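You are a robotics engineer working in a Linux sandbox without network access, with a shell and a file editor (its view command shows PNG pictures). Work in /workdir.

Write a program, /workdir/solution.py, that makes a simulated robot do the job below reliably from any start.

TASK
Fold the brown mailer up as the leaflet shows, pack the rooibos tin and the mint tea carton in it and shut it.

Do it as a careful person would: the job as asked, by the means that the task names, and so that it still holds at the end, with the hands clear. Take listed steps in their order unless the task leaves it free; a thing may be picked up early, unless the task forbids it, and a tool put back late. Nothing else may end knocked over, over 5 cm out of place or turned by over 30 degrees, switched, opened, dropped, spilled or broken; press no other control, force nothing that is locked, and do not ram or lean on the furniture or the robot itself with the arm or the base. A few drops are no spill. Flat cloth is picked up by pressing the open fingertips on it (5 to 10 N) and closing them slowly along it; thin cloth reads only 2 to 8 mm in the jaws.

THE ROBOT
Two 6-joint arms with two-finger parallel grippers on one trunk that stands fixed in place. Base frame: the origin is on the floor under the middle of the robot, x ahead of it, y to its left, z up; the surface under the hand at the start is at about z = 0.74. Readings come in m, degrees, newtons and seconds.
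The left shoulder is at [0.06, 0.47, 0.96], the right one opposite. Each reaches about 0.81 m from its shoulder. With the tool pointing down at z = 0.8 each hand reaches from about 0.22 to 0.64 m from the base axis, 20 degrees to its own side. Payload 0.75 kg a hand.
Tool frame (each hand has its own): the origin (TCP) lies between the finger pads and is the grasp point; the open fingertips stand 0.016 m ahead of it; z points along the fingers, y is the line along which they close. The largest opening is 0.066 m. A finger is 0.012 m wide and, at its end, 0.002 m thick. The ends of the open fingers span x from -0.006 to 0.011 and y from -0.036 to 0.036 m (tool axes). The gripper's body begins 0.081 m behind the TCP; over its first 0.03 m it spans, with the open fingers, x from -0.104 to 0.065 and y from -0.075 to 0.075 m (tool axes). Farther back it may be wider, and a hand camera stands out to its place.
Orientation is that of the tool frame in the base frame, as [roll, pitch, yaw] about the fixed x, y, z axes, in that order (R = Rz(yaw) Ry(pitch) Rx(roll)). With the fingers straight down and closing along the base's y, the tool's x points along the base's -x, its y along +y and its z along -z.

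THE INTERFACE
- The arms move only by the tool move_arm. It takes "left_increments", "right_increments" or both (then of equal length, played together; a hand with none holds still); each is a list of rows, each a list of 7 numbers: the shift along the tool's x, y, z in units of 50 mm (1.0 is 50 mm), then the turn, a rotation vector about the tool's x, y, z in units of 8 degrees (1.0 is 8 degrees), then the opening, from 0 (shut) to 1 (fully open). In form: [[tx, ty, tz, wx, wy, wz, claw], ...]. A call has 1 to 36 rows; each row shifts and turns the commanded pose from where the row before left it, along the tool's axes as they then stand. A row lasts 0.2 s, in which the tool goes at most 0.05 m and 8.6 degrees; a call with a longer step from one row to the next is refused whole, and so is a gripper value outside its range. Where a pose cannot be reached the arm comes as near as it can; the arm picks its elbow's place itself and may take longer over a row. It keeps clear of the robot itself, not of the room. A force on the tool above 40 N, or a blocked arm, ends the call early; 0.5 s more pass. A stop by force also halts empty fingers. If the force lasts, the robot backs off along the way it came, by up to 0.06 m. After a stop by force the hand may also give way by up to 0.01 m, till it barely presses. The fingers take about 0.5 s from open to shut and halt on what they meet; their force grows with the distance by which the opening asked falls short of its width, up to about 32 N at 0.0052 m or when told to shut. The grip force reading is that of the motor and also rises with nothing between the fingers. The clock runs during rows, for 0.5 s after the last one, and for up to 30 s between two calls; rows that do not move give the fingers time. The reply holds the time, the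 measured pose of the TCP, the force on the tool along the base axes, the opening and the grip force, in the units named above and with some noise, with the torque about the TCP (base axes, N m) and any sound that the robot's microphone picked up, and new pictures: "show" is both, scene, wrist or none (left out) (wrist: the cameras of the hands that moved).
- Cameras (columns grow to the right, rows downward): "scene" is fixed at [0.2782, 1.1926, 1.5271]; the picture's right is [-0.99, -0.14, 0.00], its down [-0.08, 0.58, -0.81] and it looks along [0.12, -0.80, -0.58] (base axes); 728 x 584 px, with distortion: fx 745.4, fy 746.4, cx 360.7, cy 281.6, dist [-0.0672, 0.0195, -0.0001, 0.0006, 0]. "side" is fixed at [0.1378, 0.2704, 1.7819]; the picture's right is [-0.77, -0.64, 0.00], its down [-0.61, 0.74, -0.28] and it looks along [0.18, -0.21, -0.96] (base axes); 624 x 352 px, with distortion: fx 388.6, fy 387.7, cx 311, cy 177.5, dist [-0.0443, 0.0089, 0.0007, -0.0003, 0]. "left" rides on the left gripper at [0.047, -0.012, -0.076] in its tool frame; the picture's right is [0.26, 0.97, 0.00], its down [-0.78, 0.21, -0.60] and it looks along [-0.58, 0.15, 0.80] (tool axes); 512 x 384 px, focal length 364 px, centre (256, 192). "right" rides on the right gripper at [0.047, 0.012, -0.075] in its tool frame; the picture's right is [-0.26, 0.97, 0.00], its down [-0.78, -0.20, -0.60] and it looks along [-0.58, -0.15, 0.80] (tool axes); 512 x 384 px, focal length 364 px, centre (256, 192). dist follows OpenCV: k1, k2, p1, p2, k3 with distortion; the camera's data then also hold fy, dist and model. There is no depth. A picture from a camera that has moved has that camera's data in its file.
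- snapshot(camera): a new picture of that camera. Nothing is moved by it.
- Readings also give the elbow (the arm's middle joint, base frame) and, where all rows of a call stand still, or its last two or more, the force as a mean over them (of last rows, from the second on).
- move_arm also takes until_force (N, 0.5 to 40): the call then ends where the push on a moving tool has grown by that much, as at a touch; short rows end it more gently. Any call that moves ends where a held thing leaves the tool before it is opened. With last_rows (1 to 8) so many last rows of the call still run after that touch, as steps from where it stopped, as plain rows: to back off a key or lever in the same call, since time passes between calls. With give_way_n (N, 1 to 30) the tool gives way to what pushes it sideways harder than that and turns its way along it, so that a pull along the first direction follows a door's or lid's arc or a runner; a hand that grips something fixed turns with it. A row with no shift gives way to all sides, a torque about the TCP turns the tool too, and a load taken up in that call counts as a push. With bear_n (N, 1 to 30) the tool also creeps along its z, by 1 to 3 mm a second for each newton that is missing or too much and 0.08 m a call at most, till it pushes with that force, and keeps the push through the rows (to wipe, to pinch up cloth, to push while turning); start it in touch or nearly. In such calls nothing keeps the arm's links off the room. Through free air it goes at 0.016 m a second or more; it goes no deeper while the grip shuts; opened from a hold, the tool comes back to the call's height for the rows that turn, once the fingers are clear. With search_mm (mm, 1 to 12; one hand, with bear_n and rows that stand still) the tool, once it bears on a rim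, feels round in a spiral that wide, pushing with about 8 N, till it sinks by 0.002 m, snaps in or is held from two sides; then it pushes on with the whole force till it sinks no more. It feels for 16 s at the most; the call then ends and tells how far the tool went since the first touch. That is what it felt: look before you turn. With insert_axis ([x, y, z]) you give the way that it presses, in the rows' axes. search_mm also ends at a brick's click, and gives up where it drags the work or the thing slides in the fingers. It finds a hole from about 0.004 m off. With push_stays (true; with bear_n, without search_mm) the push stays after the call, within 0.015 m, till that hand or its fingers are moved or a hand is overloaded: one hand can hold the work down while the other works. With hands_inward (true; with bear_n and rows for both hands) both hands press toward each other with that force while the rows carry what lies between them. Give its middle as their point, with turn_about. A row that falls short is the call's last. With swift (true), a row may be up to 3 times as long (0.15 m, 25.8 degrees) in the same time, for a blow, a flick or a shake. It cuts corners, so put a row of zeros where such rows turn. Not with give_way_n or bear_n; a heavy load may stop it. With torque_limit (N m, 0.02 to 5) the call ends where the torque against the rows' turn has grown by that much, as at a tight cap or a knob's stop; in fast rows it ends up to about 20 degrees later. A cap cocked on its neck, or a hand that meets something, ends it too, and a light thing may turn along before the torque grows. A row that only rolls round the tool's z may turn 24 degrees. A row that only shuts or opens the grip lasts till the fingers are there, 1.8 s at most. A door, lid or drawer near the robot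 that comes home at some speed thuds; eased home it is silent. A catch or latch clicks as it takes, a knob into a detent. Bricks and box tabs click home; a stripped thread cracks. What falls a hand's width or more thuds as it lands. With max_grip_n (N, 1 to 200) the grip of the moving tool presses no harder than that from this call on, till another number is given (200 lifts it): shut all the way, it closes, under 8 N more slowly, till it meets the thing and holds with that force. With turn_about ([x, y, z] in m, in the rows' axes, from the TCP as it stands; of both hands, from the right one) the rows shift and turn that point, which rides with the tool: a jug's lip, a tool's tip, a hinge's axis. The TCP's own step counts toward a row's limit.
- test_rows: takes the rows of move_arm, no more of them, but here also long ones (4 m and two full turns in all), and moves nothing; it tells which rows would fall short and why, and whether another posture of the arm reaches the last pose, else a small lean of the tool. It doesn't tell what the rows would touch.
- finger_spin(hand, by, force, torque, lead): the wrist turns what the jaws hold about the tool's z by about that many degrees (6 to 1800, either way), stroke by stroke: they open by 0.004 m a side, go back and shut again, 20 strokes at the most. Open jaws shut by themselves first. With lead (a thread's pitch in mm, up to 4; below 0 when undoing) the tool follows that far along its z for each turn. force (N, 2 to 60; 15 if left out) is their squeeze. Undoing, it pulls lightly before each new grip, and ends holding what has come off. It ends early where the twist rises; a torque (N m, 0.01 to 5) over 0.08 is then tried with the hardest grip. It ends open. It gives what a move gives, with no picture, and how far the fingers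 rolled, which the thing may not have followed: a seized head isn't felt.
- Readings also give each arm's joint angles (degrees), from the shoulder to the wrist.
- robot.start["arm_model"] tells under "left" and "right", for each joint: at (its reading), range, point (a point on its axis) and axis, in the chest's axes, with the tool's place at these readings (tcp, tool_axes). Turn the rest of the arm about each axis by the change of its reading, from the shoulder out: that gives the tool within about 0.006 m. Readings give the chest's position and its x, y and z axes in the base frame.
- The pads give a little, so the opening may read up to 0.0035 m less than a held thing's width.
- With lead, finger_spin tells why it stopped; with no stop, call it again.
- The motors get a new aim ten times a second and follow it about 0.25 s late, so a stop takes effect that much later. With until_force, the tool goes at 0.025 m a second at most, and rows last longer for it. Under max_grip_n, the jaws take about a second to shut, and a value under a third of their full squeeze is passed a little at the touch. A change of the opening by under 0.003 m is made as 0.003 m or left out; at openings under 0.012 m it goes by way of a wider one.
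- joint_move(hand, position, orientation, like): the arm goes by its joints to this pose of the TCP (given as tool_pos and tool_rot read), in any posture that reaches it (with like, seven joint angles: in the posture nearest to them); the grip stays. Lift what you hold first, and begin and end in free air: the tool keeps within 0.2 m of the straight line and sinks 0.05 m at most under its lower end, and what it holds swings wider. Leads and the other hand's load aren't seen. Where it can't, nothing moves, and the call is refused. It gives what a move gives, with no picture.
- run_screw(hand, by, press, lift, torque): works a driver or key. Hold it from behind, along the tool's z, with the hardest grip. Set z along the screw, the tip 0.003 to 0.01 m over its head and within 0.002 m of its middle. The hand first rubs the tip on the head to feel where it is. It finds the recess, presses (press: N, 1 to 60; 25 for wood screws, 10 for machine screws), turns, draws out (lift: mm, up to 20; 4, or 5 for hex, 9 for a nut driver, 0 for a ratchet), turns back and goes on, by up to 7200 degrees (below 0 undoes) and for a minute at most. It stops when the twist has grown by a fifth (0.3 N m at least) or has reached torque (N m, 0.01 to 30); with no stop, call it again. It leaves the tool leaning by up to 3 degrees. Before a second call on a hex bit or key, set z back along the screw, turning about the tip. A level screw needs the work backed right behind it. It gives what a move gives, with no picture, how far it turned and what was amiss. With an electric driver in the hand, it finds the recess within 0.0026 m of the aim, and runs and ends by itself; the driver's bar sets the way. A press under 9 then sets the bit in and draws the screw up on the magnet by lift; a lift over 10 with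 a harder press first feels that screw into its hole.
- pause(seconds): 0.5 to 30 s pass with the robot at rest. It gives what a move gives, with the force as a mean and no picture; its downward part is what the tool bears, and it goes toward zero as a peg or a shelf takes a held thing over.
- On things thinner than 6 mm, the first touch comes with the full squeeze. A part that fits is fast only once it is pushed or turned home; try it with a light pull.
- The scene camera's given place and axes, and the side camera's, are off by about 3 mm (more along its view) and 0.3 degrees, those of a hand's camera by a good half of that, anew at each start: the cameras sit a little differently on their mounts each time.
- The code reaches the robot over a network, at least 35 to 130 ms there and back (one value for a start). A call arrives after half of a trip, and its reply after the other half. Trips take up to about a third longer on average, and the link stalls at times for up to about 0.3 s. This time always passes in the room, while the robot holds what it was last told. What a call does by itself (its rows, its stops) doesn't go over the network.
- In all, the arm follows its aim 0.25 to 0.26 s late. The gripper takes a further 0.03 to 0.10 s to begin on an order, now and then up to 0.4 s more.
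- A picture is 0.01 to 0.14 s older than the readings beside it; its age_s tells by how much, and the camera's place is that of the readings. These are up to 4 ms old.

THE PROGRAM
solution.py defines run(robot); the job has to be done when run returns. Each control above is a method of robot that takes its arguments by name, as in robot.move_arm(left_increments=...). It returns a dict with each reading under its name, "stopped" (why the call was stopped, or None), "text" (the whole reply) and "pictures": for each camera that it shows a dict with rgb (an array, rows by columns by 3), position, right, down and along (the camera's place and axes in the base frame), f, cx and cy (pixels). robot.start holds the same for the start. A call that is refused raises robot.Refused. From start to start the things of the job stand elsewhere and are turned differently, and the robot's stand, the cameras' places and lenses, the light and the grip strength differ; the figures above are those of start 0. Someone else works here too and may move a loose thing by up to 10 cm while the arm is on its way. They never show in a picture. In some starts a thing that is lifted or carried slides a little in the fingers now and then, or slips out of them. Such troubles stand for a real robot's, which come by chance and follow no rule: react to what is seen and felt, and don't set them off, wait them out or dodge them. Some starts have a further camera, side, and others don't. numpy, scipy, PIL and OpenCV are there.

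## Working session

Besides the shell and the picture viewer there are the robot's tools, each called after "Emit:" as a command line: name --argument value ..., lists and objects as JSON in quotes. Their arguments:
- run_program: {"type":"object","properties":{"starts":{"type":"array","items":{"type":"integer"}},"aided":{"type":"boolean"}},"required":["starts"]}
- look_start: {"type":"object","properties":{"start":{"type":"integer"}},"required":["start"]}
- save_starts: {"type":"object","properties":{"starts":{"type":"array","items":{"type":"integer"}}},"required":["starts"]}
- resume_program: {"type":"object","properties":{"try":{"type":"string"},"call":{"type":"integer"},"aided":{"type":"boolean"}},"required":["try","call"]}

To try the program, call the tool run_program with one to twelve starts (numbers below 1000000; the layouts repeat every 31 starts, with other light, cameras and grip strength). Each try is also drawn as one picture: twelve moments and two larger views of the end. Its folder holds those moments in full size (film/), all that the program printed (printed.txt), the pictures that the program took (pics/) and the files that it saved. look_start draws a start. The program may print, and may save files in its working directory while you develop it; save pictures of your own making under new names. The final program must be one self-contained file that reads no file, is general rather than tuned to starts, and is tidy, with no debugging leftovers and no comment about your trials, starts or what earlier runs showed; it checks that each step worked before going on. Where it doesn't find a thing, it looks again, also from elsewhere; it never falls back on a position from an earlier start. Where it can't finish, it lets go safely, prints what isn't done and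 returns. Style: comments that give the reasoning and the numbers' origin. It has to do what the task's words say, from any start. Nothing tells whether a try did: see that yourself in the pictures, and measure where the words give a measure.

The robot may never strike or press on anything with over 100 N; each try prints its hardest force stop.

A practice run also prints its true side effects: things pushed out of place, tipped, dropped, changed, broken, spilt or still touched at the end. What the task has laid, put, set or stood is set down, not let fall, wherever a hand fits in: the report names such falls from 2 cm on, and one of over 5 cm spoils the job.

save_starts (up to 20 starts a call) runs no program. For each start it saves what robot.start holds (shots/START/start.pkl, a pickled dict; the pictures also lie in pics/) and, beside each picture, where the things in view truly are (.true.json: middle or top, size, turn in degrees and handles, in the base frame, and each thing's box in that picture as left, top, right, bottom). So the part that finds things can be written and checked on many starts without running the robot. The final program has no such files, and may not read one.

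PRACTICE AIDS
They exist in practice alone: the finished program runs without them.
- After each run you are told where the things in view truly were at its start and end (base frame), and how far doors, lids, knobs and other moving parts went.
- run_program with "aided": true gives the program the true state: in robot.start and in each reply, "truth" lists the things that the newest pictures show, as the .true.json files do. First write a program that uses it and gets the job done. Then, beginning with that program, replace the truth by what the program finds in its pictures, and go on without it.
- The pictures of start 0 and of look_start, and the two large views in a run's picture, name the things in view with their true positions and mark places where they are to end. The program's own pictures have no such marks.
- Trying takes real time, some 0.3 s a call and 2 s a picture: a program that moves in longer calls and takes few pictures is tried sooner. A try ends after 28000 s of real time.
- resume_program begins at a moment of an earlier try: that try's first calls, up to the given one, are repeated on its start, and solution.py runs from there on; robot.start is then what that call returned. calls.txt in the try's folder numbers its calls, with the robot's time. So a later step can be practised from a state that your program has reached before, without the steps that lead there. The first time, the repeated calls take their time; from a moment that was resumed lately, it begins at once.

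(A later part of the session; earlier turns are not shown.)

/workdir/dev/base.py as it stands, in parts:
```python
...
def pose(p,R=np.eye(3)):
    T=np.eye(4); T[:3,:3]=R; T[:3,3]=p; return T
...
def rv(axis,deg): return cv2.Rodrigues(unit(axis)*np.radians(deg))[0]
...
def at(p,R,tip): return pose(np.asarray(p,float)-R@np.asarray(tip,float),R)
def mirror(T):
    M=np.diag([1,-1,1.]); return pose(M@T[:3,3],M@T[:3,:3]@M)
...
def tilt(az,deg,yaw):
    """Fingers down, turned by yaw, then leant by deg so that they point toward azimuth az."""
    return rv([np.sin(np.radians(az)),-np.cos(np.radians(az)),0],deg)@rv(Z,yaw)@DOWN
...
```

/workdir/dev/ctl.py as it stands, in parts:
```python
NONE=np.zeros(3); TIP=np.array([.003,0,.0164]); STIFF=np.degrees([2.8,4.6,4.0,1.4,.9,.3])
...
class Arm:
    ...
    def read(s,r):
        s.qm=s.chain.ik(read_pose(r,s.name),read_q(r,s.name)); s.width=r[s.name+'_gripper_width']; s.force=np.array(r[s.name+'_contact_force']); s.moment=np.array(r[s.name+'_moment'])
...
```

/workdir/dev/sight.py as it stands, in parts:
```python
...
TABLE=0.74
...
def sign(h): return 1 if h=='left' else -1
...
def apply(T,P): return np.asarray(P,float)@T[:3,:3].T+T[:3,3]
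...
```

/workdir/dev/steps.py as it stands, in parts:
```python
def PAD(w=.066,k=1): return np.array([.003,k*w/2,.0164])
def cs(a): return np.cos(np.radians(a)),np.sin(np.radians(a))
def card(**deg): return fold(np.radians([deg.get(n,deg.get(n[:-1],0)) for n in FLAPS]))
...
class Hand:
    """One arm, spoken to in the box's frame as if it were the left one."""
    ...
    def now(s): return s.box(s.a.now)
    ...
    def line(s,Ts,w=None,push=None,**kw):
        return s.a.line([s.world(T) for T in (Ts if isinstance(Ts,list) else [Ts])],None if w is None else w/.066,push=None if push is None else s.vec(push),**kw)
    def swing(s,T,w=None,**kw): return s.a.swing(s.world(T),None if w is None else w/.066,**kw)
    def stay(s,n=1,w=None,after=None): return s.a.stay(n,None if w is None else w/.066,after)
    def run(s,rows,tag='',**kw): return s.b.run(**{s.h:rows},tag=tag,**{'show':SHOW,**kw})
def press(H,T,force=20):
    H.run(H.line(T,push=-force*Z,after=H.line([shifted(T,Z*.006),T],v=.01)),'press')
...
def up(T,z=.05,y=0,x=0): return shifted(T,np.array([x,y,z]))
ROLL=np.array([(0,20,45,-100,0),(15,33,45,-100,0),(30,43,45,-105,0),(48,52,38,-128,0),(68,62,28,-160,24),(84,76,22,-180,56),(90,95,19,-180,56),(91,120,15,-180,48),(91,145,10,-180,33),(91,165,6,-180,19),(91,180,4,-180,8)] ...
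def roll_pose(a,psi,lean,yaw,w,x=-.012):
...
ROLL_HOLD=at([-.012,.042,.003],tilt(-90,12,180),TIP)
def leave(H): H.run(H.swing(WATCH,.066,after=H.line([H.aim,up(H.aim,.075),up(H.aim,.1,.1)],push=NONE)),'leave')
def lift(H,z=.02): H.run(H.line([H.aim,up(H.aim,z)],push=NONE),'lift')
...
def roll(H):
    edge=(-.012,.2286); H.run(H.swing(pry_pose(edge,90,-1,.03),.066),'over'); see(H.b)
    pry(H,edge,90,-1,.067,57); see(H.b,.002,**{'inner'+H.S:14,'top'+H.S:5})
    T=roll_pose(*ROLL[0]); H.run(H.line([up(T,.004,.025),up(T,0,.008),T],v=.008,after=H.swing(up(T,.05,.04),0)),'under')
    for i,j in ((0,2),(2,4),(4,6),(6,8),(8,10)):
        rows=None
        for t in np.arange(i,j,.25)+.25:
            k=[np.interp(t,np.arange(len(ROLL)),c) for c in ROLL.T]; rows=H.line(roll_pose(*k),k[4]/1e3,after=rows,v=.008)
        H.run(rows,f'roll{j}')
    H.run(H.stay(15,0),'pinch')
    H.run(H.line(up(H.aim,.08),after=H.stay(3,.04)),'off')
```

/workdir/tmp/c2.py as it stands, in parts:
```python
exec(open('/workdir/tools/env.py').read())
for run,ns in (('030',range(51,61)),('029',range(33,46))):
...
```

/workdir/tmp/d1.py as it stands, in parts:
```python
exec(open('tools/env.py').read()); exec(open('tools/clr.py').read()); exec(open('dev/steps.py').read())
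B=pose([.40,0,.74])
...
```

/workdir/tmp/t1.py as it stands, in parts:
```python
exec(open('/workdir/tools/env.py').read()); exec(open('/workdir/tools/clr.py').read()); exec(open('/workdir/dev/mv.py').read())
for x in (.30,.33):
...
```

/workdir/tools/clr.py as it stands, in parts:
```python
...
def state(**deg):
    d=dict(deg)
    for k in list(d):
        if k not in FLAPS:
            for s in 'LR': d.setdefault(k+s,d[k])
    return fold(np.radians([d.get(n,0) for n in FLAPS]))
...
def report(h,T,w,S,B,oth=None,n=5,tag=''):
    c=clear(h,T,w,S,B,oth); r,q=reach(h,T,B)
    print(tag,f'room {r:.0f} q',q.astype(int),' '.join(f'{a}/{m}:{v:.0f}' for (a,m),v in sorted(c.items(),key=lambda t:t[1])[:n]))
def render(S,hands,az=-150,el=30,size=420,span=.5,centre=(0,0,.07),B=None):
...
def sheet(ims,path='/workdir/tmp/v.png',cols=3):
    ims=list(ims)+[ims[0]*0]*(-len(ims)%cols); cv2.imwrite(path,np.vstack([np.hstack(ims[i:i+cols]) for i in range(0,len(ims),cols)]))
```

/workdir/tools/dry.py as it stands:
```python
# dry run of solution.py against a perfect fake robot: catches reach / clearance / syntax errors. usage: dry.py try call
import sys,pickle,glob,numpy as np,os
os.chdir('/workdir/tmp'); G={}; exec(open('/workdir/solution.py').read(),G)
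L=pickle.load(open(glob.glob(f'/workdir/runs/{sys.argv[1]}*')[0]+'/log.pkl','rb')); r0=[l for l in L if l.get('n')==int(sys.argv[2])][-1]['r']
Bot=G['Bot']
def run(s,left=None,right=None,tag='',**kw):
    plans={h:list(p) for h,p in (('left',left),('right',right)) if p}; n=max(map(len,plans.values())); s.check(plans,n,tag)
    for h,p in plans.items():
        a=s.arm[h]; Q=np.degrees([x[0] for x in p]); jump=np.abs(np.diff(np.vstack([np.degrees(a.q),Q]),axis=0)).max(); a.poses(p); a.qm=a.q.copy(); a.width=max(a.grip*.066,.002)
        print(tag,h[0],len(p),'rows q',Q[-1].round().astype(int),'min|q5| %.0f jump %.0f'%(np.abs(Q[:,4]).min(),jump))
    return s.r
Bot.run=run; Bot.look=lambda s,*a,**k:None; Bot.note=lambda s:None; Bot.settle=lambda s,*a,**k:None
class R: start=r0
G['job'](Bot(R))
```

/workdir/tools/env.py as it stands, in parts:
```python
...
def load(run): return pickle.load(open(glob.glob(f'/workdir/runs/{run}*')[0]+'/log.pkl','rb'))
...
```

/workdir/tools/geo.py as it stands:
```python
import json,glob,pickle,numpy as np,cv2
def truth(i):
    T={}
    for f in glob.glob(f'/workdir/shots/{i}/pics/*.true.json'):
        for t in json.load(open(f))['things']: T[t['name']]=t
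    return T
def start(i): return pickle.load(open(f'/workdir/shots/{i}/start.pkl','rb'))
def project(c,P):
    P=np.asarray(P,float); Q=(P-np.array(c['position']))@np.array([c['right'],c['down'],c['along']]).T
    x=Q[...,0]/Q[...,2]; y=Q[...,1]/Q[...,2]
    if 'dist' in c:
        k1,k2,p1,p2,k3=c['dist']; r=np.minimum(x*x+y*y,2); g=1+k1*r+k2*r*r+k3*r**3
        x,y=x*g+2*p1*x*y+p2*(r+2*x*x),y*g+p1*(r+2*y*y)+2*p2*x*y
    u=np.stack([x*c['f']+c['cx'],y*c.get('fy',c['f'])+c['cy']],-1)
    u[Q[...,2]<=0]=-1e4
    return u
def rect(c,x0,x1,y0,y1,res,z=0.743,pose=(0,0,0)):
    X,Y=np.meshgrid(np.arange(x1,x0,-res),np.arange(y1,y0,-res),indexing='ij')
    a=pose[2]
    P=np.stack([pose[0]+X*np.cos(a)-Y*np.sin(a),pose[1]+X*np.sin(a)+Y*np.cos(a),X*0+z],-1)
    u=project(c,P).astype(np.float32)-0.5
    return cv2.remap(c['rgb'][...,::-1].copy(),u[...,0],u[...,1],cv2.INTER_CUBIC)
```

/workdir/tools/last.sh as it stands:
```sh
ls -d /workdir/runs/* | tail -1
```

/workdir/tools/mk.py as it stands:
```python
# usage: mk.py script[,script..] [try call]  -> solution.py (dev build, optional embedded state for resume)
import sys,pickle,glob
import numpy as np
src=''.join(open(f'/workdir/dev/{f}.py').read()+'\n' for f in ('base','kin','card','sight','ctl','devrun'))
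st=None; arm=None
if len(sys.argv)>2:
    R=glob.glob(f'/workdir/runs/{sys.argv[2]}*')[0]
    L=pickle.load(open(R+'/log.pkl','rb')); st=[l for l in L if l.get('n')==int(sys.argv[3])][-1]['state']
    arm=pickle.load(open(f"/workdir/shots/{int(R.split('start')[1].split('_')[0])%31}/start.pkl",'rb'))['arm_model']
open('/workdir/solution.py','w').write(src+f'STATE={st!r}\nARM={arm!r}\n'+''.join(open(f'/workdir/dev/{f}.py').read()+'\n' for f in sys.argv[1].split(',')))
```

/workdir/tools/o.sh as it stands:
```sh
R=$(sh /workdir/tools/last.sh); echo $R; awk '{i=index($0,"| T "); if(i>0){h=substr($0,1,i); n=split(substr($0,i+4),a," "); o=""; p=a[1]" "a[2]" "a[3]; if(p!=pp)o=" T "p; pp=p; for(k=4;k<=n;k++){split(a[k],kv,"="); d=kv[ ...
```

View /workdir/tmp/v.png

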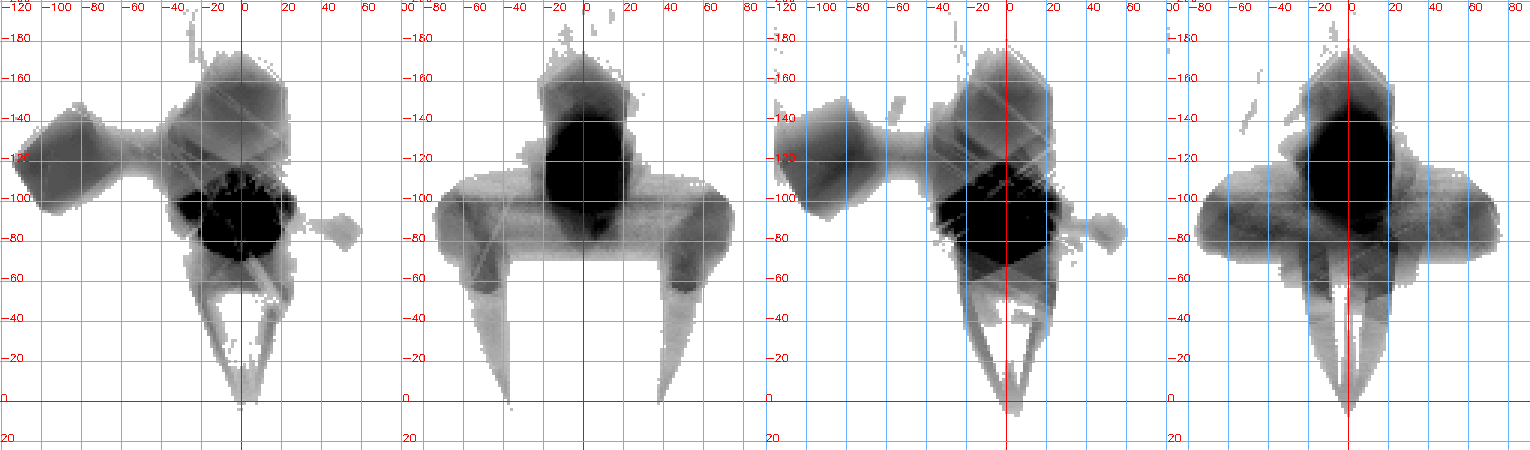

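```bash
cd /workdir && python3 - <<'E'
import re
s=open('dev/steps.py').read()
a=s.index('ROLL=np.array'); b=s.index('def leave')
s=s[:a]+'''ROLL=np.array([(0,20,45,0,-100,0),(15,33,45,5,-100,0),(30,43,45,12,-108,0),(48,52,38,20,-132,0),(68,62,28,28,-160,24),(84,76,22,34,-180,56),(90,95,19,38,-180,56),(91,120,15,40,-180,48),(91,145,10,40,-180,33),(91,165,6,40,-180,19),(91,180,3,40,-180,8)])
def roll_pose(a,psi,lean,pitch,yaw,w,x=.03):
    M=card(outer=a,top=psi/3,inner=psi*2/3)['innerL']; c,s=cs(max(a+psi,65)); off=np.interp(a+psi,[100,185,230],[.0052,.003,.0016])
    p=apply(M,[x,.2286,0])+np.array([0,off*s-.017*c,-off*c-.017*s]); R=rv(X,-lean)@tilt(0,pitch,yaw)
    return at(p,R,PAD(w/1e3,-np.sign(R[1,1])))
ROLL_HOLD=at([-.005,.04,.003],tilt(-90,15,180),TIP)
'''+s[b:]
s=s.replace("rows=H.line(roll_pose(*k),k[4]/1e3,after=rows,v=.008)","rows=H.line(roll_pose(*k),k[5]/1e3,after=rows,v=.008)")
open('dev/steps.py','w').write(s)
E
cat > tmp/c1.py <<'E'
exec(open('/workdir/tools/env.py').read()); exec(open('/workdir/tools/clr.py').read()); exec(open('/workdir/dev/steps.py').read())
B=pose([.41,0,TABLE]); ims=[]; Hd=mirror(ROLL_HOLD)
for i,k in enumerate(list(ROLL)+[ROLL[-1]]):
    T=roll_pose(*k); w=k[5]/1e3; S=state(front=83,back=82,fearL=90,bearL=90,fearR=90,bearR=90,outerR=90,topR=90,innerR=90,outerL=k[0],topL=k[1]/3,innerL=k[1]*2/3)
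    if i==11: T=up(T,-.016)
    report('left',T,w,S,B,(Hd,0),tag=f'{k[:2]} {(apply(T,TIP)*1e3).round()}',n=6)
    if i in(3,5,8): ims.append(render(S,[(T,w),(Hd,0)],az=180,el=8,centre=(0,.09,.1),size=380,span=.45))
    if i in(5,8,11): ims.append(render(S,[(T,w),(Hd,0)],az=90,el=3,centre=(-.03,.09,.1),size=380,span=.35))
S=state(front=83,back=82,fear=90,bear=90,outerR=90,topR=90,innerR=90,outerL=90,topL=45,innerL=45)
report('right',Hd,0,S,B,n=8)
sheet(ims,cols=3)
E
python3 tmp/c1.py
```

```text
[ 0 20] [ 30. 222.   5.] room 30 q [  14   39  110   72   46 -145] f+/innerL:-5 f-/innerL:-2 f-/table:2 f+/table:2 cam/table:22 rail/table:40
[15 33] [ 30. 203.  48.] room 32 q [  18   31  114   76   42 -143] f+/innerL:-2 f-/innerL:-1 f-/table:44 f+/table:45 f-/topL:46 f+/topL:46
[30 43] [ 30. 175.  78.] room 23 q [  24   25  117   85   33 -152] f+/innerL:0 f-/innerL:0 f-/topL:41 f+/topL:42 f-/outerL:48 f+/outerL:49
[48 52] [ 30. 141.  98.] room 12 q [  34   21  116   78   17 -163] f+/innerL:0 f-/innerL:1 f+/wingL:35 f-/wingL:38 f-/topL:40 f+/topL:42
[68 62] [ 26. 107.  96.] room 47 q [ 45  23 111 -19   7 -89] f+/innerL:0 f-/innerL:5 f-/topL:20 f-/outerL:26 f+/wingL:34 f-/bearL:34
[84 76] [30. 89. 78.] room 42 q [ 51  28 107 -63  15 -65] f+/innerL:0 f-/topL:8 f-/outerL:8 f-/innerL:12 f-/bearL:19 f-/wingL:33
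[90 95] [30. 78. 60.] room 37 q [ 54  33 104 -76  21 -52] f+/innerL:0 f-/outerL:3 f-/bearL:7 f-/topL:10 rail/other:13 f-/innerL:15
[ 91 120] [30. 78. 43.] room 34 q [ 56  36 102 -78  25 -51] f+/innerL:0 f-/outerL:1 f-/bearL:4 rail/other:6 rail/topL:11 rail/innerL:11
[ 91 145] [30. 83. 31.] room 31 q [ 56  39 100 -73  29 -58] f+/innerL:0 f-/outerL:0 rail/innerL:2 rail/topL:2 f-/bearL:2 rail/other:5
[ 91 165] [30. 89. 25.] room 30 q [ 57  40  99 -69  32 -63] rail/topL:-1 rail/innerL:-1 f+/innerL:0 f-/outerL:0 rail/outerL:1 f-/bearL:2
[ 91 180] [30. 94. 24.] room 30 q [ 57  40  98 -67  34 -67] rail/innerL:-2 rail/topL:-2 f+/innerL:-0 f+/topL:-0 f-/outerL:0 rail/outerL:0
[ 91 180] [30. 94.  8.] room 28 q [ 57  42  98 -69  34 -64] rail/outerL:-79 rail/fearL:-77 rail/innerL:-73 rail/topL:-14 rail/front:-3 f-/outerL:0
 room 23 q [  48   47   78   14   45 -142] f+/base:0 f-/base:0 f+/innerR:1 f+/topR:1 f+/table:2 f-/table:3 f+/fearR:5 f+/outerR:7
```

View /workdir/tmp/v.png

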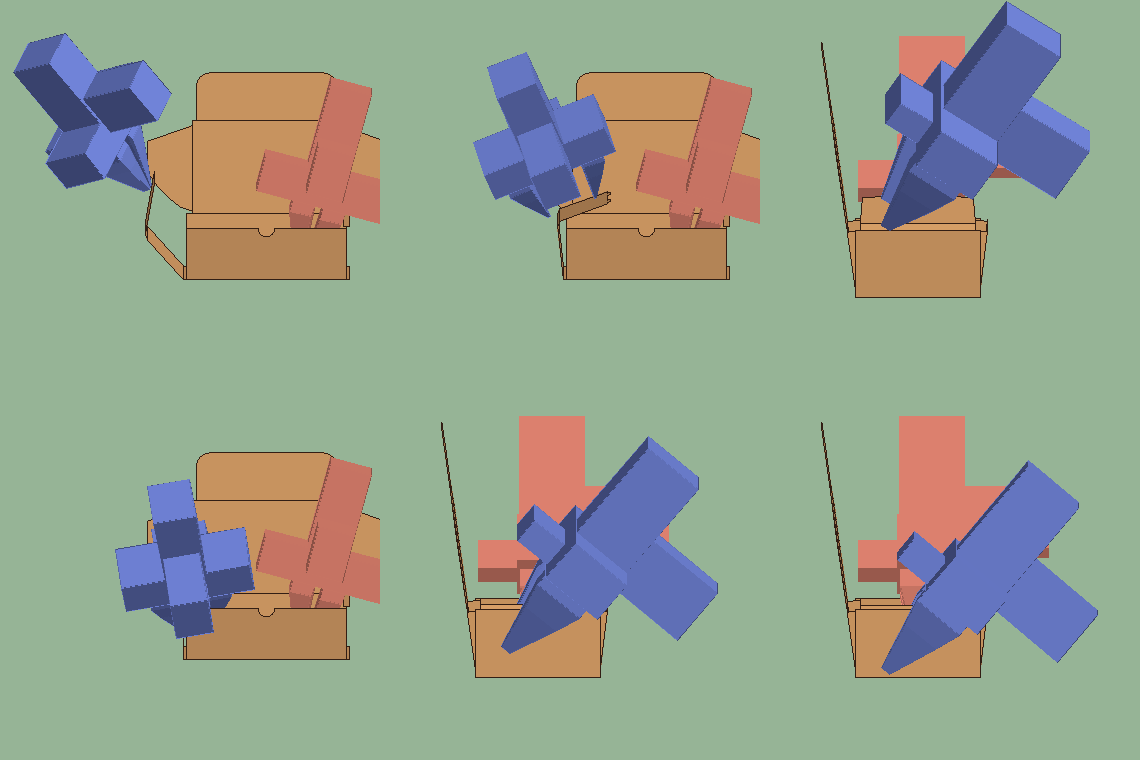

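```bash
cd /workdir && python3 - <<'E'
s=open('dev/steps.py').read()
a=s.index('ROLL=np.array'); b=s.index('def roll_pose')
s=s[:a]+'''ROLL=np.array([(0,20,45,0,-100,0),(15,33,45,0,-100,0),(30,43,45,0,-105,0),(48,52,36,3,-130,0),(68,62,25,9,-160,24),(84,76,20,17,-180,56),(90,95,18,27,-180,56),(91,120,15,35,-180,48),(91,145,10,38,-180,33),(91,165,6,38,-180,19),(91,180,3,38,-180,8)])
'''+s[b:]
s=s.replace("at([-.005,.04,.003],tilt(-90,15,180),TIP)","at([-.005,.042,.003],tilt(-90,14,180),TIP)")
open('dev/steps.py','w').write(s)
E
python3 tmp/c1.py
cat > dev/e23.py <<'E'
def job(b):
    L,R=Hand(b,'left'),Hand(b,'right'); H=R
    lift(L); L.run(L.line(up(ROLL_HOLD,.02),0),'shift'); press(L,ROLL_HOLD,22)
    T=roll_pose(*ROLL[0]); H.run(H.line([up(T,.004,.025),up(T,0,.008),T],v=.008,after=H.swing(up(T,.05,.04),0)),'under')
    for i,j in ((0,2),(2,4),(4,6),(6,8),(8,10)):
        rows=None
        for t in np.arange(i,j,.25)+.25:
            k=[np.interp(t,np.arange(len(ROLL)),c) for c in ROLL.T]; rows=H.line(roll_pose(*k),k[5]/1e3,after=rows,v=.008)
        H.run(rows,f'roll{j}',**({'max_grip_n':8} if j==10 else {}))
    H.run(H.stay(5,0),'pinch'); T=H.aim
    for d in (.006,.012,.018): H.run(H.stay(2,after=H.line(up(T,-d),push=-15*Z)),f'down{d}')
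    H.run(H.stay(5,after=H.line(H.aim,push=-25*Z)),'more')
    H.run(H.line(H.now,push=NONE),'unload')
    H.run(H.line(up(H.aim,.07,0,-.04),after=H.stay(3,.04)),'off',max_grip_n=200)
E
python3 tools/mk.py steps,e23 037 92 && python3 tools/dry.py 037 92 | tail -20
```

```text
[ 0 20] [ 30. 222.   5.] room 30 q [  14   39  110   72   46 -145] f+/innerL:-5 f-/innerL:-2 f-/table:2 f+/table:2 cam/table:22 rail/table:40
[15 33] [ 30. 203.  48.] room 37 q [  17   33  109   68   47 -136] f+/innerL:-3 f-/innerL:-1 f-/table:44 f+/table:45 f+/topL:46 f-/topL:46
[30 43] [ 30. 175.  78.] room 40 q [  21   30  107   65   47 -133] f+/innerL:0 f-/innerL:0 f-/topL:42 f+/topL:42 f-/outerL:48 f+/outerL:48
[48 52] [ 30. 141.  98.] room 39 q [  29   26  103   49   40 -136] f+/innerL:0 f-/innerL:1 f+/wingL:29 f-/wingL:38 f-/topL:40 f+/topL:41
[68 62] [ 26. 107.  97.] room 39 q [  39   27   98   24   35 -136] f+/innerL:1 f-/innerL:10 rail/tuck:24 f-/topL:24 f-/outerL:30 f+/wingL:31
[84 76] [30. 89. 79.] room 40 q [  45   30   97    3   27 -135] f+/innerL:1 f-/topL:10 f-/outerL:10 f-/innerL:13 f-/bearL:21 cam/lid:22
[90 95] [30. 78. 61.] room 38 q [  50   32   99  -30   20 -100] f+/innerL:0 f-/outerL:4 f-/bearL:7 f-/topL:9 f-/innerL:15 rail/other:20
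[ 91 120] [30. 78. 43.] room 34 q [ 54  36 101 -63  22 -67] f+/innerL:0 f-/outerL:1 f-/bearL:4 rail/other:7 f-/topL:11 f-/fearL:14
[ 91 145] [30. 83. 31.] room 32 q [ 56  38 100 -67  28 -63] f+/innerL:0 f-/outerL:0 f-/bearL:2 rail/other:4 rail/innerL:5 rail/topL:6
[ 91 165] [30. 89. 25.] room 31 q [ 56  39  98 -64  31 -68] f+/innerL:0 f-/outerL:0 rail/topL:0 rail/innerL:0 f-/bearL:2 rail/outerL:5
[ 91 180] [30. 94. 24.] room 30 q [ 56  40  98 -62  34 -72] rail/innerL:-0 rail/topL:-0 f+/innerL:-0 f+/topL:-0 f-/outerL:0 rail/outerL:2
[ 91 180] [30. 94.  8.] room 28 q [ 56  42  97 -65  33 -69] rail/outerL:-79 rail/fearL:-76 rail/innerL:-73 rail/topL:-12 f+/innerL:-0 f+/topL:-0
 room 23 q [  48   47   77   13   46 -141] f+/innerR:-0 f+/topR:-0 f+/base:0 f-/base:0 f+/table:2 f-/table:3 f+/fearR:4 f+/outerR:6
lift l 6 rows q [  48   45   76   11   51 -140] min|q5| 48 jump 2
shift l 1 rows q [  47   44   78   13   48 -142] min|q5| 48 jump 2
press l 8 rows q [  47   47   78   14   46 -143] min|q5| 46 jump 1
under r 26 rows q [  14   38  110   75   46 -144] min|q5| 46 jump 4
roll2 r 16 rows q [  20   29  108   68   46 -132] min|q5| 46 jump 1
roll4 r 16 rows q [  38   26   98   26   34 -134] min|q5| 34 jump 4
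roll6 r 8 rows q [ 49  32 100 -29  21 -96] min|q5| 21 jump 11
   CLOSE roll8: hands 4
roll8 r 8 rows q [ 55  38 100 -65  29 -61] min|q5| 21 jump 9
   CLOSE roll10: hands 6
roll10 r 8 rows q [ 56  39  98 -60  34 -69] min|q5| 29 jump 1
pinch r 5 rows q [ 56  39  98 -60  34 -69] min|q5| 34 jump 0
down0.006 r 5 rows q [ 56  40  98 -61  34 -68] min|q5| 34 jump 0
down0.012 r 3 rows q [ 56  41  97 -62  34 -67] min|q5| 34 jump 1
down0.018 r 3 rows q [ 56  42  97 -63  33 -66] min|q5| 33 jump 1
more r 7 rows q [ 56  42  97 -63  33 -66] min|q5| 33 jump 0
unload r 5 rows q [ 56  42  97 -63  33 -66] min|q5| 33 jump 0
off r 7 rows q [ 60  30 103 -54  39 -72] min|q5| 33 jump 3
```

```bash
cd /workdir && python3 - <<'E'
s=open('dev/e23.py').read()
a=s.index("    for d in"); b=s.index("    H.run(H.line(H.now,push=NONE)")
s=s[:a]+'''    for f in (12,20,24,28):
        N=up(T,H.now[2,3]-T[2,3]); H.run(H.stay(2,after=H.line(N,push=-f*Z)),f'down{f}')
'''+s[b:]
open('dev/e23.py','w').write(s)
E
python3 tools/mk.py steps,e23 037 92
```

```text
(no output)
```

Emit:
resume_program --try "037_start18" --call 92 --aided true

```text
start 18: the program ran to its end; ended at 322 s after 16 calls; force stops 0; side effects: mailer is still touched; picture: runs/039_start18/film.png
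truly, at the start (base frame, m): brown mailer middle [0.304, -0.007, 0.741], turned -88.0 degrees; rooibos tin middle [0.378, 0.31, 0.749], turned -57.0 degrees; brown mailer inside top [0.308, -0.006, 0.743], turned -88.0 degrees; mint tea carton middle [0.396, -0.294, 0.749], turned 32.0 degrees; brown mailer right back ear middle [0.396, -0.123, 0.741], turned to 0.0 degrees (shut 90.0, open 0.0); brown mailer right wall top middle [0.311, -0.171, 0.741], turned to 0.0 degrees (shut 90.0, open 0.0); brown mailer right inner wall middle [0.312, -0.206, 0.741], turned to 0.0 degrees (shut 90.0, open 0.0); brown mailer right outer wall middle [0.31, -0.137, 0.741], turned to -0.0 degrees (shut 90.0, open 0.0); brown mailer right lid wing middle [0.483, -0.11, 0.741], turned to 0.0 degrees (shut 90.0, open 0.0); brown mailer right front ear middle [0.223, -0.13, 0.741], turned to -0.0 degrees (shut 90.0, open 0.0); brown mailer left inner wall middle [0.296, 0.192, 0.741], turned to 0.0 degrees (shut 90.0, open 0.0); brown mailer back wall middle [0.392, -0.003, 0.741], turned to -0.0 degrees (shut 90.0, open 0.0); brown mailer left wall top middle [0.298, 0.158, 0.741], turned to 0.0 degrees (shut 90.0, open 0.0); brown mailer left back ear middle [0.386, 0.117, 0.741], turned to 0.0 degrees (shut 90.0, open 0.0); brown mailer left outer wall middle [0.299, 0.123, 0.741], turned to -0.0 degrees (shut 90.0, open 0.0); brown mailer lid middle [0.479, 0.0, 0.741], turned to -0.0 degrees (shut 90.0, open 0.0)
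truly, at the end (base frame, m): brown mailer middle [0.406, 0.002, 0.741], turned -91.0 degrees; rooibos tin middle [0.378, 0.31, 0.749], turned -57.0 degrees; brown mailer inside top [0.41, 0.002, 0.743], turned -91.0 degrees; mint tea carton middle [0.396, -0.294, 0.749], turned 32.0 degrees; brown mailer right inner wall middle [0.404, -0.107, 0.809], turned to 73.8 degrees (shut 90.0, open 0.0); brown mailer left front ear middle [0.373, 0.094, 0.774], turned to 98.4 degrees (shut 90.0, open 0.0); brown mailer left back ear middle [0.445, 0.092, 0.775], turned to 98.3 degrees (shut 90.0, open 0.0); brown mailer right wall top middle [0.403, -0.136, 0.794], turned to 34.0 degrees (shut 90.0, open 0.0); brown mailer front wall middle [0.346, 0.003, 0.773], turned to 83.5 degrees (shut 90.0, open 0.0); brown mailer right front ear middle [0.369, -0.092, 0.774], turned to 89.4 degrees (shut 90.0, open 0.0); brown mailer left outer wall middle [0.41, 0.132, 0.742], turned to 0.4 degrees (shut 90.0, open 0.0); brown mailer back wall middle [0.468, 0.0, 0.773], turned to 81.4 degrees (shut 90.0, open 0.0); brown mailer right outer wall middle [0.403, -0.116, 0.766], turned to 51.2 degrees (shut 90.0, open 0.0); brown mailer right back ear middle [0.44, -0.095, 0.775], turned to 86.7 degrees (shut 90.0, open 0.0); brown mailer right lid wing middle [0.478, -0.11, 0.858], turned to 0.1 degrees (shut 90.0, open 0.0); brown mailer lid middle [0.481, 0.0, 0.858], turned to -0.3 degrees (shut 90.0, open 0.0)
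truly, parts that move: brown mailer right back ear turns from 90 (shut) to 0 (open) degrees: 0 at the start, -3 to 172 on the way, 86.7 at the end; brown mailer right wall top turns from 90 (shut) to 0 (open) degrees: 0 at the start, 0 to 61.6 on the way, 34 at the end; brown mailer right inner wall turns from 90 (shut) to 0 (open) degrees: 0 at the start, 0 to 129.9 on the way, 73.8 at the end; brown mailer right outer wall turns from 90 (shut) to 0 (open) degrees: -0 at the start, -0 to 91.7 on the way, 51.2 at the end; brown mailer right lid wing turns from 90 (shut) to 0 (open) degrees: 0 at the start, 0 to 0.2 on the way, 0.1 at the end; brown mailer right front ear turns from 90 (shut) to 0 (open) degrees: -0 at the start, -0.6 to 172 on the way, 89.4 at the end; brown mailer left inner wall turns from 90 (shut) to 0 (open) degrees: 0 at the start, 0 to 0 on the way, -0 at the end; brown mailer back wall turns from 90 (shut) to 0 (open) degrees: -0 at the start, -0 to 87.4 on the way, 81.4 at the end
```

```bash
cd /workdir && sh tools/o.sh
```

```text
/workdir/runs/039_start18
#93 lift l -8 40 42 e 6 -2 3 F 5 -5 -5 w0 | T 410 1 0 back=80 bearL=98 bearR=99 fearL=98 fearR=99 front=84 innerR=20 wingL=3
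#94 shift l -5 46 39 e 3 0 0 F 8 -10 -4 w0 |
#95 press l -7 48 18 e 1 2 -1 F 11 -12 22 w0 | T 409 1 0
#96 under r 33 -234 19 e 3 -2 0 F -9 -7 6 w0 | T 409 2 0
#97 roll2 r 32 -186 91 e 3 -1 0 F 0 -1 -7 w0 | innerR=37 outerR=27 topR=10
#98 roll4 r 24 -114 115 e 4 -1 3 F -8 -6 4 w24 | innerR=39 outerR=71
#99 roll6 r 23 -83 76 e 3 -1 2 F 1 0 6 w55 | fearR=104 innerR=76 outerR=92 topR=16
   CLOSE roll8: hands 4
#100 roll8 r 21 -82 47 e 3 3 5 F -2 -3 5 w33 | T 409 3 0 bearR=90 fearR=91 innerR=130 outerR=90 topR=12
   CLOSE roll10: hands 6
#101 roll10 r 19 -86 43 e 1 9 8 F 0 3 3 w21 | innerR=128 topR=32
#102 pinch r 18 -91 39 e 1 5 4 F 2 7 2 w11 | T 408 3 -1 innerR=123 topR=52
   CLOSE down12: hands 8
#103 down12 r 15 -93 38 e -2 3 -1 F 8 13 0 w9 | T 407 2 -1 innerR=120 topR=59
#104 down20 r 15 -93 38 e -2 3 0 F 1 3 21 w9 |
#105 down24 r 15 -93 38 e -3 3 0 F 3 9 23 w9 | T 406 2 -1 topR=61
   CLOSE down28: hands 8
#106 down28 r 15 -92 37 e -3 3 0 F 3 9 27 w9 | innerR=118
   CLOSE unload: hands 7
#107 unload r 15 -93 37 e 0 0 0 F 4 7 -9 w9 |
   CLOSE off: hands 7
#108 off r -23 -94 108 e 1 -2 0 F 5 8 -5 w40 | bearR=87 fearR=89 innerR=74 outerR=51 topR=34
```

```bash
cd /workdir && python3 tools/pics.py 100:r,102:r,106:r,100:s,102:s,106:s 3 1; ls runs/039_start18/film
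```

```text
00_210s.png
01_239s.png
02_267s.png
03_284s.png
04_287s.png
05_295s.png
06_306s.png
07_311s.png
08_315s.png
09_317s.png
10_320s.png
11_322s.png
```

View /workdir/tmp/v.png

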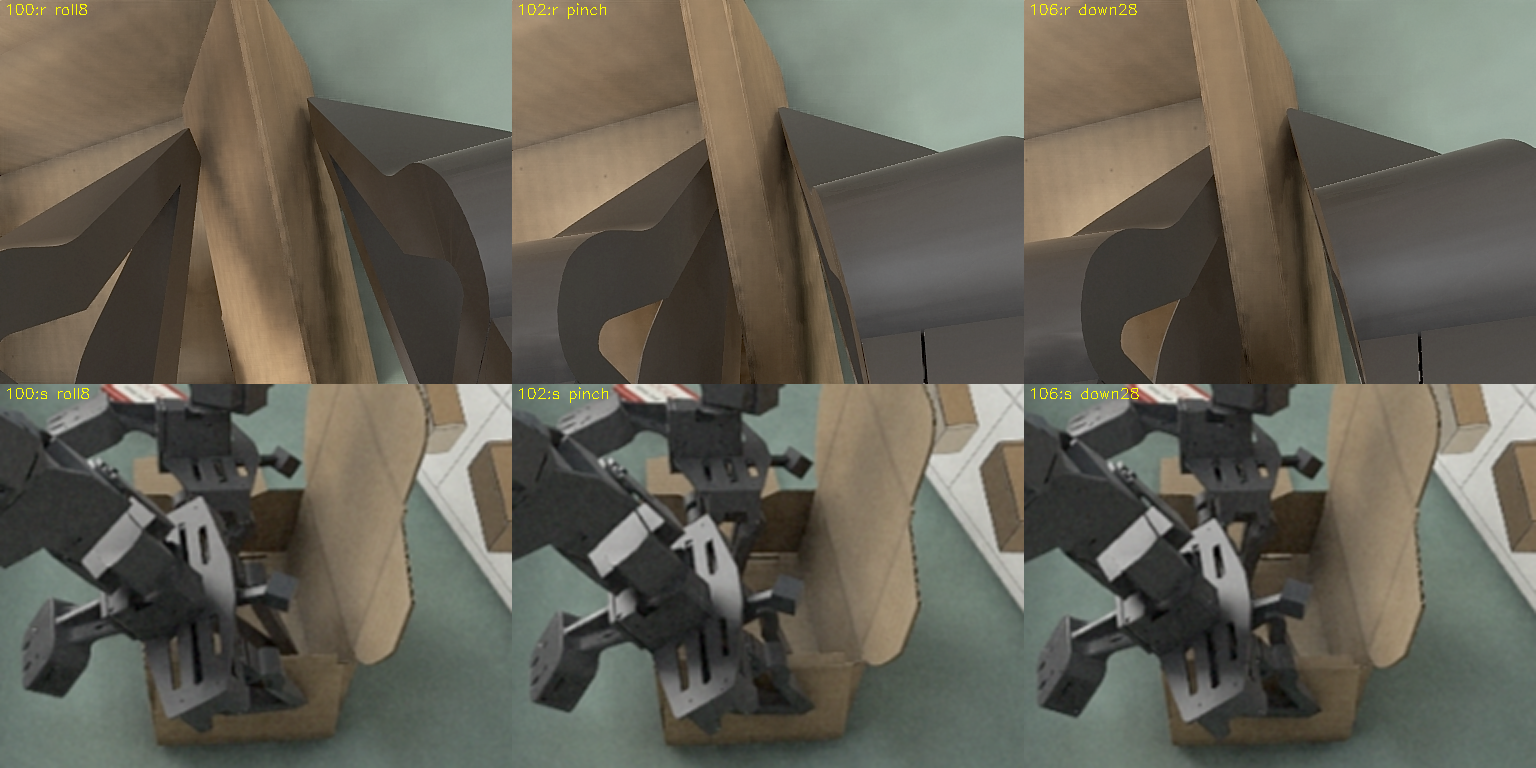

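View /workdir/runs/039_start18/film.png

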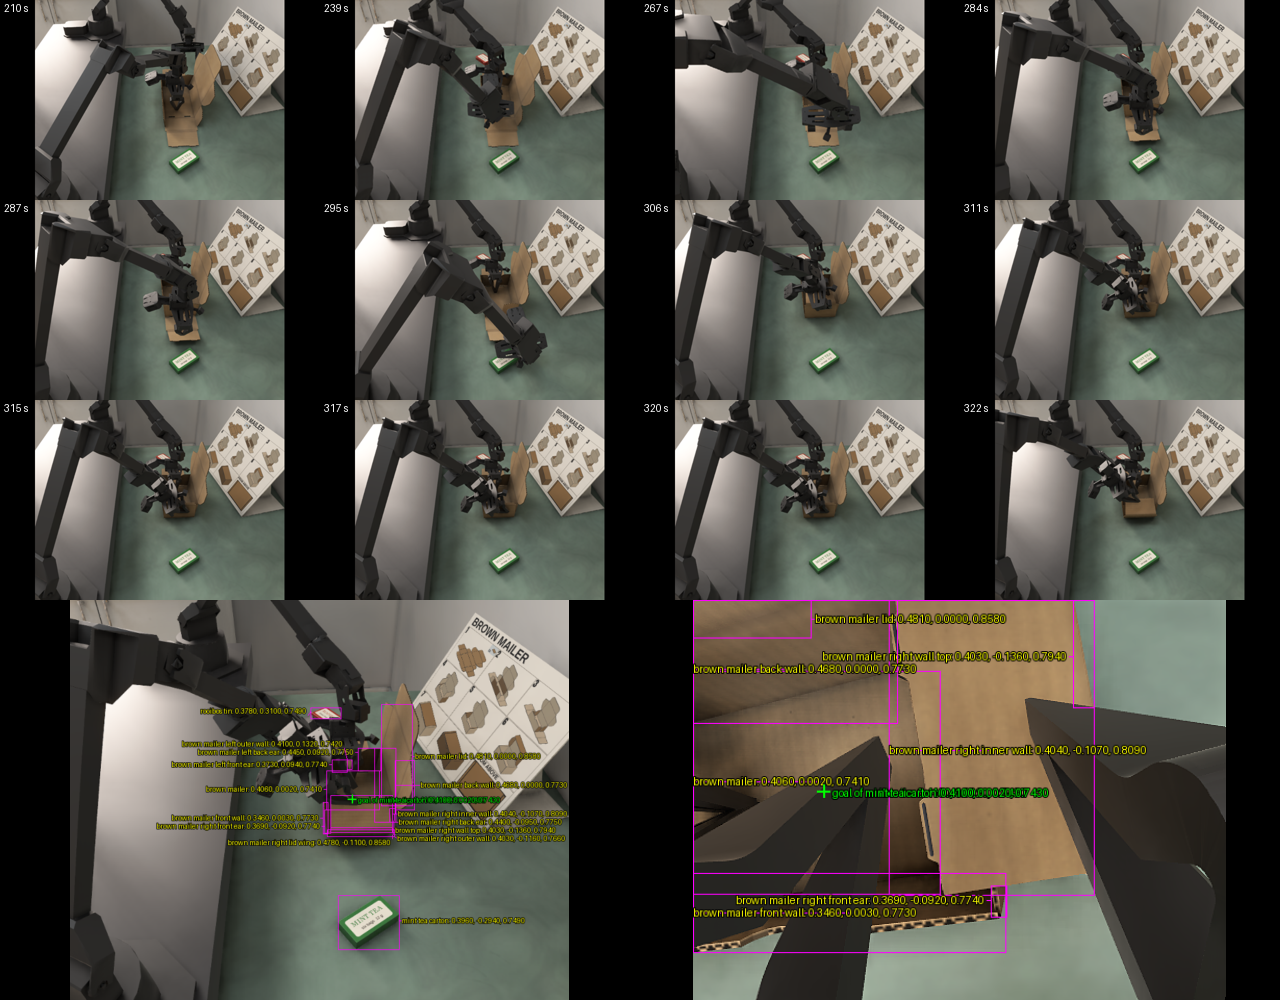

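```bash
cd /workdir && python3 - <<'E'
import pickle,glob
for run in ('039','038'):
  for l in pickle.load(open(glob.glob(f'runs/{run}*')[0]+'/log.pkl','rb')):
    r=l['r']
    if l['n']>=100: print(run,l['n'],l['tag'],r['right_contact_force'],r['right_moment'],r['right_grasp_force'],r['right_gripper_width'],r['right_tool_rot'])
E
```

```text
039 100 roll8 [-2.1, -3.2, 5.0] [0.22, 0.12, 0.14] 0.3 0.0333 [-164.3, -36.1, -14.2]
039 101 roll10 [-0.4, 2.7, 2.7] [0.17, 0.03, 0.11] 5.1 0.0209 [-172.3, -37.2, -8.7]
039 102 pinch [2.1, 6.7, 1.5] [0.07, 0.05, 0.05] 8.4 0.0109 [-173.2, -36.9, -8.4]
039 103 down12 [8.5, 12.9, 0.1] [0.1, -0.11, 0.18] 19.0 0.0087 [-173.4, -36.5, -7.9]
039 104 down20 [1.1, 3.2, 20.7] [-0.11, -0.32, -0.01] 19.0 0.0087 [-173.7, -36.6, -7.4]
039 105 down24 [3.2, 9.1, 23.0] [-0.33, -0.35, -0.2] 18.7 0.0087 [-173.6, -36.5, -7.5]
039 106 down28 [3.4, 8.6, 26.7] [-0.37, -0.32, -0.18] 19.4 0.0087 [-173.5, -36.4, -7.6]
039 107 unload [4.4, 7.4, -8.7] [-0.23, -0.04, -0.24] 19.0 0.0087 [-173.5, -36.3, -7.4]
039 108 off [5.4, 7.9, -5.4] [0.16, 0.0, 0.15] 0.1 0.0396 [-173.5, -36.4, -7.4]
038 100 lift [4.2, 0.9, 14.9] [-0.28, -0.2, 0.07] 33.1 0.0083 [-174.1, 0.8, -4.5]
038 101 away [4.4, 2.1, 14.0] [-0.32, -0.11, 0.05] 32.9 0.0082 [-174.1, 0.8, -4.5]
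038 102 ease [-0.1, -0.9, 8.6] [0.05, -0.34, 0.01] 8.4 0.0087 [-174.2, 1.0, -4.6]
038 103 down8 [3.3, 4.6, -2.0] [-0.22, 0.24, 0.0] 8.5 0.0087 [-174.5, 1.1, -4.8]
038 104 down16 [5.7, 5.1, 14.7] [-0.04, 0.06, 0.06] 8.6 0.0088 [-174.7, 1.2, -4.7]
038 105 down22 [1.9, 4.1, 10.7] [0.11, -0.21, 0.01] 5.9 0.0092 [-176.0, 2.6, -4.8]
038 106 down28 [1.0, 1.5, 11.4] [0.11, -0.24, 0.04] 6.1 0.009 [-177.3, 3.4, -5.1]
038 107 more [3.3, 4.2, 14.6] [-0.17, -0.04, 0.05] 11.6 0.0087 [-177.3, 3.5, -5.1]
038 108 more [3.6, 5.4, 13.8] [-0.09, -0.2, 0.02] 15.9 0.0085 [-177.3, 3.5, -5.0]
038 109 unload [-5.3, -4.8, 5.1] [0.13, -0.32, 0.04] 15.8 0.0085 [-177.5, 3.6, -4.9]
038 110 open [-3.2, -1.5, 3.5] [-0.1, 0.18, 0.0] 0.2 0.0406 [-177.5, 3.6, -5.4]
```

```bash
cd /workdir && cat > dev/e24.py <<'E'
def job(b):
    L,R=Hand(b,'left'),Hand(b,'right'); H=R; T=H.aim
    H.run(H.stay(3),'ease',max_grip_n=6)
    for f in (18,22,26,28,30):
        N=up(T,H.now[2,3]-T[2,3]); H.run(H.stay(2,after=H.line(N,push=-f*Z)),f'down{f}'); print('   ',b.r['right_grasp_force'],H.a.moment)
    H.run(H.line(H.now,push=NONE),'unload')
    H.run(H.line(up(H.aim,.07,0,-.04),after=H.stay(3,.03)),'off',max_grip_n=200)
E
python3 tools/mk.py steps,e24 039 103
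```

```text
(no output)
```

Emit:
resume_program --try "039_start18" --call 103 --aided true

```text
start 18: the program ran to its end; ended at 326 s after 8 calls; force stops 0; side effects: mailer is still touched; picture: runs/040_start18/film.png
truly, at the start (base frame, m): brown mailer middle [0.304, -0.007, 0.741], turned -88.0 degrees; rooibos tin middle [0.378, 0.31, 0.749], turned -57.0 degrees; brown mailer inside top [0.308, -0.006, 0.743], turned -88.0 degrees; mint tea carton middle [0.396, -0.294, 0.749], turned 32.0 degrees; brown mailer right back ear middle [0.396, -0.123, 0.741], turned to 0.0 degrees (shut 90.0, open 0.0); brown mailer right wall top middle [0.311, -0.171, 0.741], turned to 0.0 degrees (shut 90.0, open 0.0); brown mailer right inner wall middle [0.312, -0.206, 0.741], turned to 0.0 degrees (shut 90.0, open 0.0); brown mailer right outer wall middle [0.31, -0.137, 0.741], turned to -0.0 degrees (shut 90.0, open 0.0); brown mailer right lid wing middle [0.483, -0.11, 0.741], turned to 0.0 degrees (shut 90.0, open 0.0); brown mailer right front ear middle [0.223, -0.13, 0.741], turned to -0.0 degrees (shut 90.0, open 0.0); brown mailer left inner wall middle [0.296, 0.192, 0.741], turned to 0.0 degrees (shut 90.0, open 0.0); brown mailer back wall middle [0.392, -0.003, 0.741], turned to -0.0 degrees (shut 90.0, open 0.0); brown mailer left wall top middle [0.298, 0.158, 0.741], turned to 0.0 degrees (shut 90.0, open 0.0); brown mailer left back ear middle [0.386, 0.117, 0.741], turned to 0.0 degrees (shut 90.0, open 0.0); brown mailer left outer wall middle [0.299, 0.123, 0.741], turned to -0.0 degrees (shut 90.0, open 0.0); brown mailer lid middle [0.479, 0.0, 0.741], turned to -0.0 degrees (shut 90.0, open 0.0)
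truly, at the end (base frame, m): brown mailer middle [0.406, 0.002, 0.741], turned -92.0 degrees; rooibos tin middle [0.378, 0.31, 0.749], turned -57.0 degrees; brown mailer inside top [0.41, 0.002, 0.743], turned -92.0 degrees; mint tea carton middle [0.396, -0.294, 0.749], turned 32.0 degrees; brown mailer right inner wall middle [0.403, -0.107, 0.808], turned to 73.8 degrees (shut 90.0, open 0.0); brown mailer left front ear middle [0.373, 0.094, 0.774], turned to 98.4 degrees (shut 90.0, open 0.0); brown mailer left back ear middle [0.445, 0.092, 0.775], turned to 98.3 degrees (shut 90.0, open 0.0); brown mailer right wall top middle [0.402, -0.136, 0.794], turned to 35.5 degrees (shut 90.0, open 0.0); brown mailer front wall middle [0.346, 0.003, 0.773], turned to 83.5 degrees (shut 90.0, open 0.0); brown mailer right front ear middle [0.368, -0.092, 0.774], turned to 89.4 degrees (shut 90.0, open 0.0); brown mailer left outer wall middle [0.41, 0.132, 0.742], turned to 0.4 degrees (shut 90.0, open 0.0); brown mailer back wall middle [0.467, 0.0, 0.773], turned to 81.6 degrees (shut 90.0, open 0.0); brown mailer right outer wall middle [0.403, -0.116, 0.766], turned to 51.3 degrees (shut 90.0, open 0.0); brown mailer right back ear middle [0.439, -0.095, 0.775], turned to 87.5 degrees (shut 90.0, open 0.0); brown mailer right lid wing middle [0.477, -0.111, 0.859], turned to 0.1 degrees (shut 90.0, open 0.0); brown mailer lid middle [0.48, 0.0, 0.858], turned to -0.3 degrees (shut 90.0, open 0.0)
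truly, parts that move: brown mailer right back ear turns from 90 (shut) to 0 (open) degrees: 0 at the start, 0 to 99.2 on the way, 87.5 at the end; brown mailer right wall top turns from 90 (shut) to 0 (open) degrees: 0 at the start, 0 to 63.2 on the way, 35.5 at the end; brown mailer right inner wall turns from 90 (shut) to 0 (open) degrees: 0 at the start, 0 to 129.9 on the way, 73.8 at the end; brown mailer right outer wall turns from 90 (shut) to 0 (open) degrees: -0 at the start, -0 to 91.7 on the way, 51.3 at the end; brown mailer right lid wing turns from 90 (shut) to 0 (open) degrees: 0 at the start, 0 to 0.2 on the way, 0.1 at the end; brown mailer right front ear turns from 90 (shut) to 0 (open) degrees: -0 at the start, -0 to 104.3 on the way, 89.4 at the end; brown mailer left inner wall turns from 90 (shut) to 0 (open) degrees: 0 at the start, 0 to 0 on the way, 0 at the end; brown mailer back wall turns from 90 (shut) to 0 (open) degrees: -0 at the start, -0 to 81.6 on the way, 81.6 at the end
```

```bash
cd /workdir && sh tools/o.sh
```

```text
/workdir/runs/040_start18
#104 ease r 15 -93 38 e -3 2 -1 F 7 11 -1 w9 | T 406 2 -1 back=81 bearL=98 bearR=90 fearL=98 fearR=90 front=84 innerR=120 outerR=90 topR=60
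#105 down18 r 15 -93 38 e -3 2 0 F 2 7 19 w9 | T 406 2 -2
    18.7 [-0.32 -0.21 -0.25]
#106 down22 r 15 -93 38 e -3 2 0 F 3 10 23 w9 |
    18.7 [-0.33 -0.17 -0.3 ]
#107 down26 r 15 -93 37 e -3 2 -1 F 3 10 26 w9 | innerR=118
    19.3 [-0.36 -0.23 -0.26]
   CLOSE down28: hands 8
#108 down28 r 15 -93 37 e -3 2 0 F 2 8 26 w9 | topR=62
    18.7 [-0.4  -0.42 -0.1 ]
   CLOSE down30: hands 8
#109 down30 r 14 -93 36 e -3 2 0 F 4 8 27 w9 |
    18.7 [-0.03 -0.26  0.05]
   CLOSE unload: hands 7
#110 unload r 14 -93 37 e 0 0 0 F 4 3 -9 w9 | innerR=116
   CLOSE off: hands 7
#111 off r -23 -93 107 e 3 0 0 F 5 9 -5 w30 | bearR=88 innerR=74 outerR=51 topR=36
```

```bash
cd /workdir && sed -i "s/    H.run(H.stay(3),'ease',max_grip_n=6)/    H.run(H.stay(3,0),'full',max_grip_n=200); H.run(H.stay(3),'ease',max_grip_n=6)/" dev/e24.py && python3 tools/mk.py steps,e24 039 103
```

```text
(no output)
```

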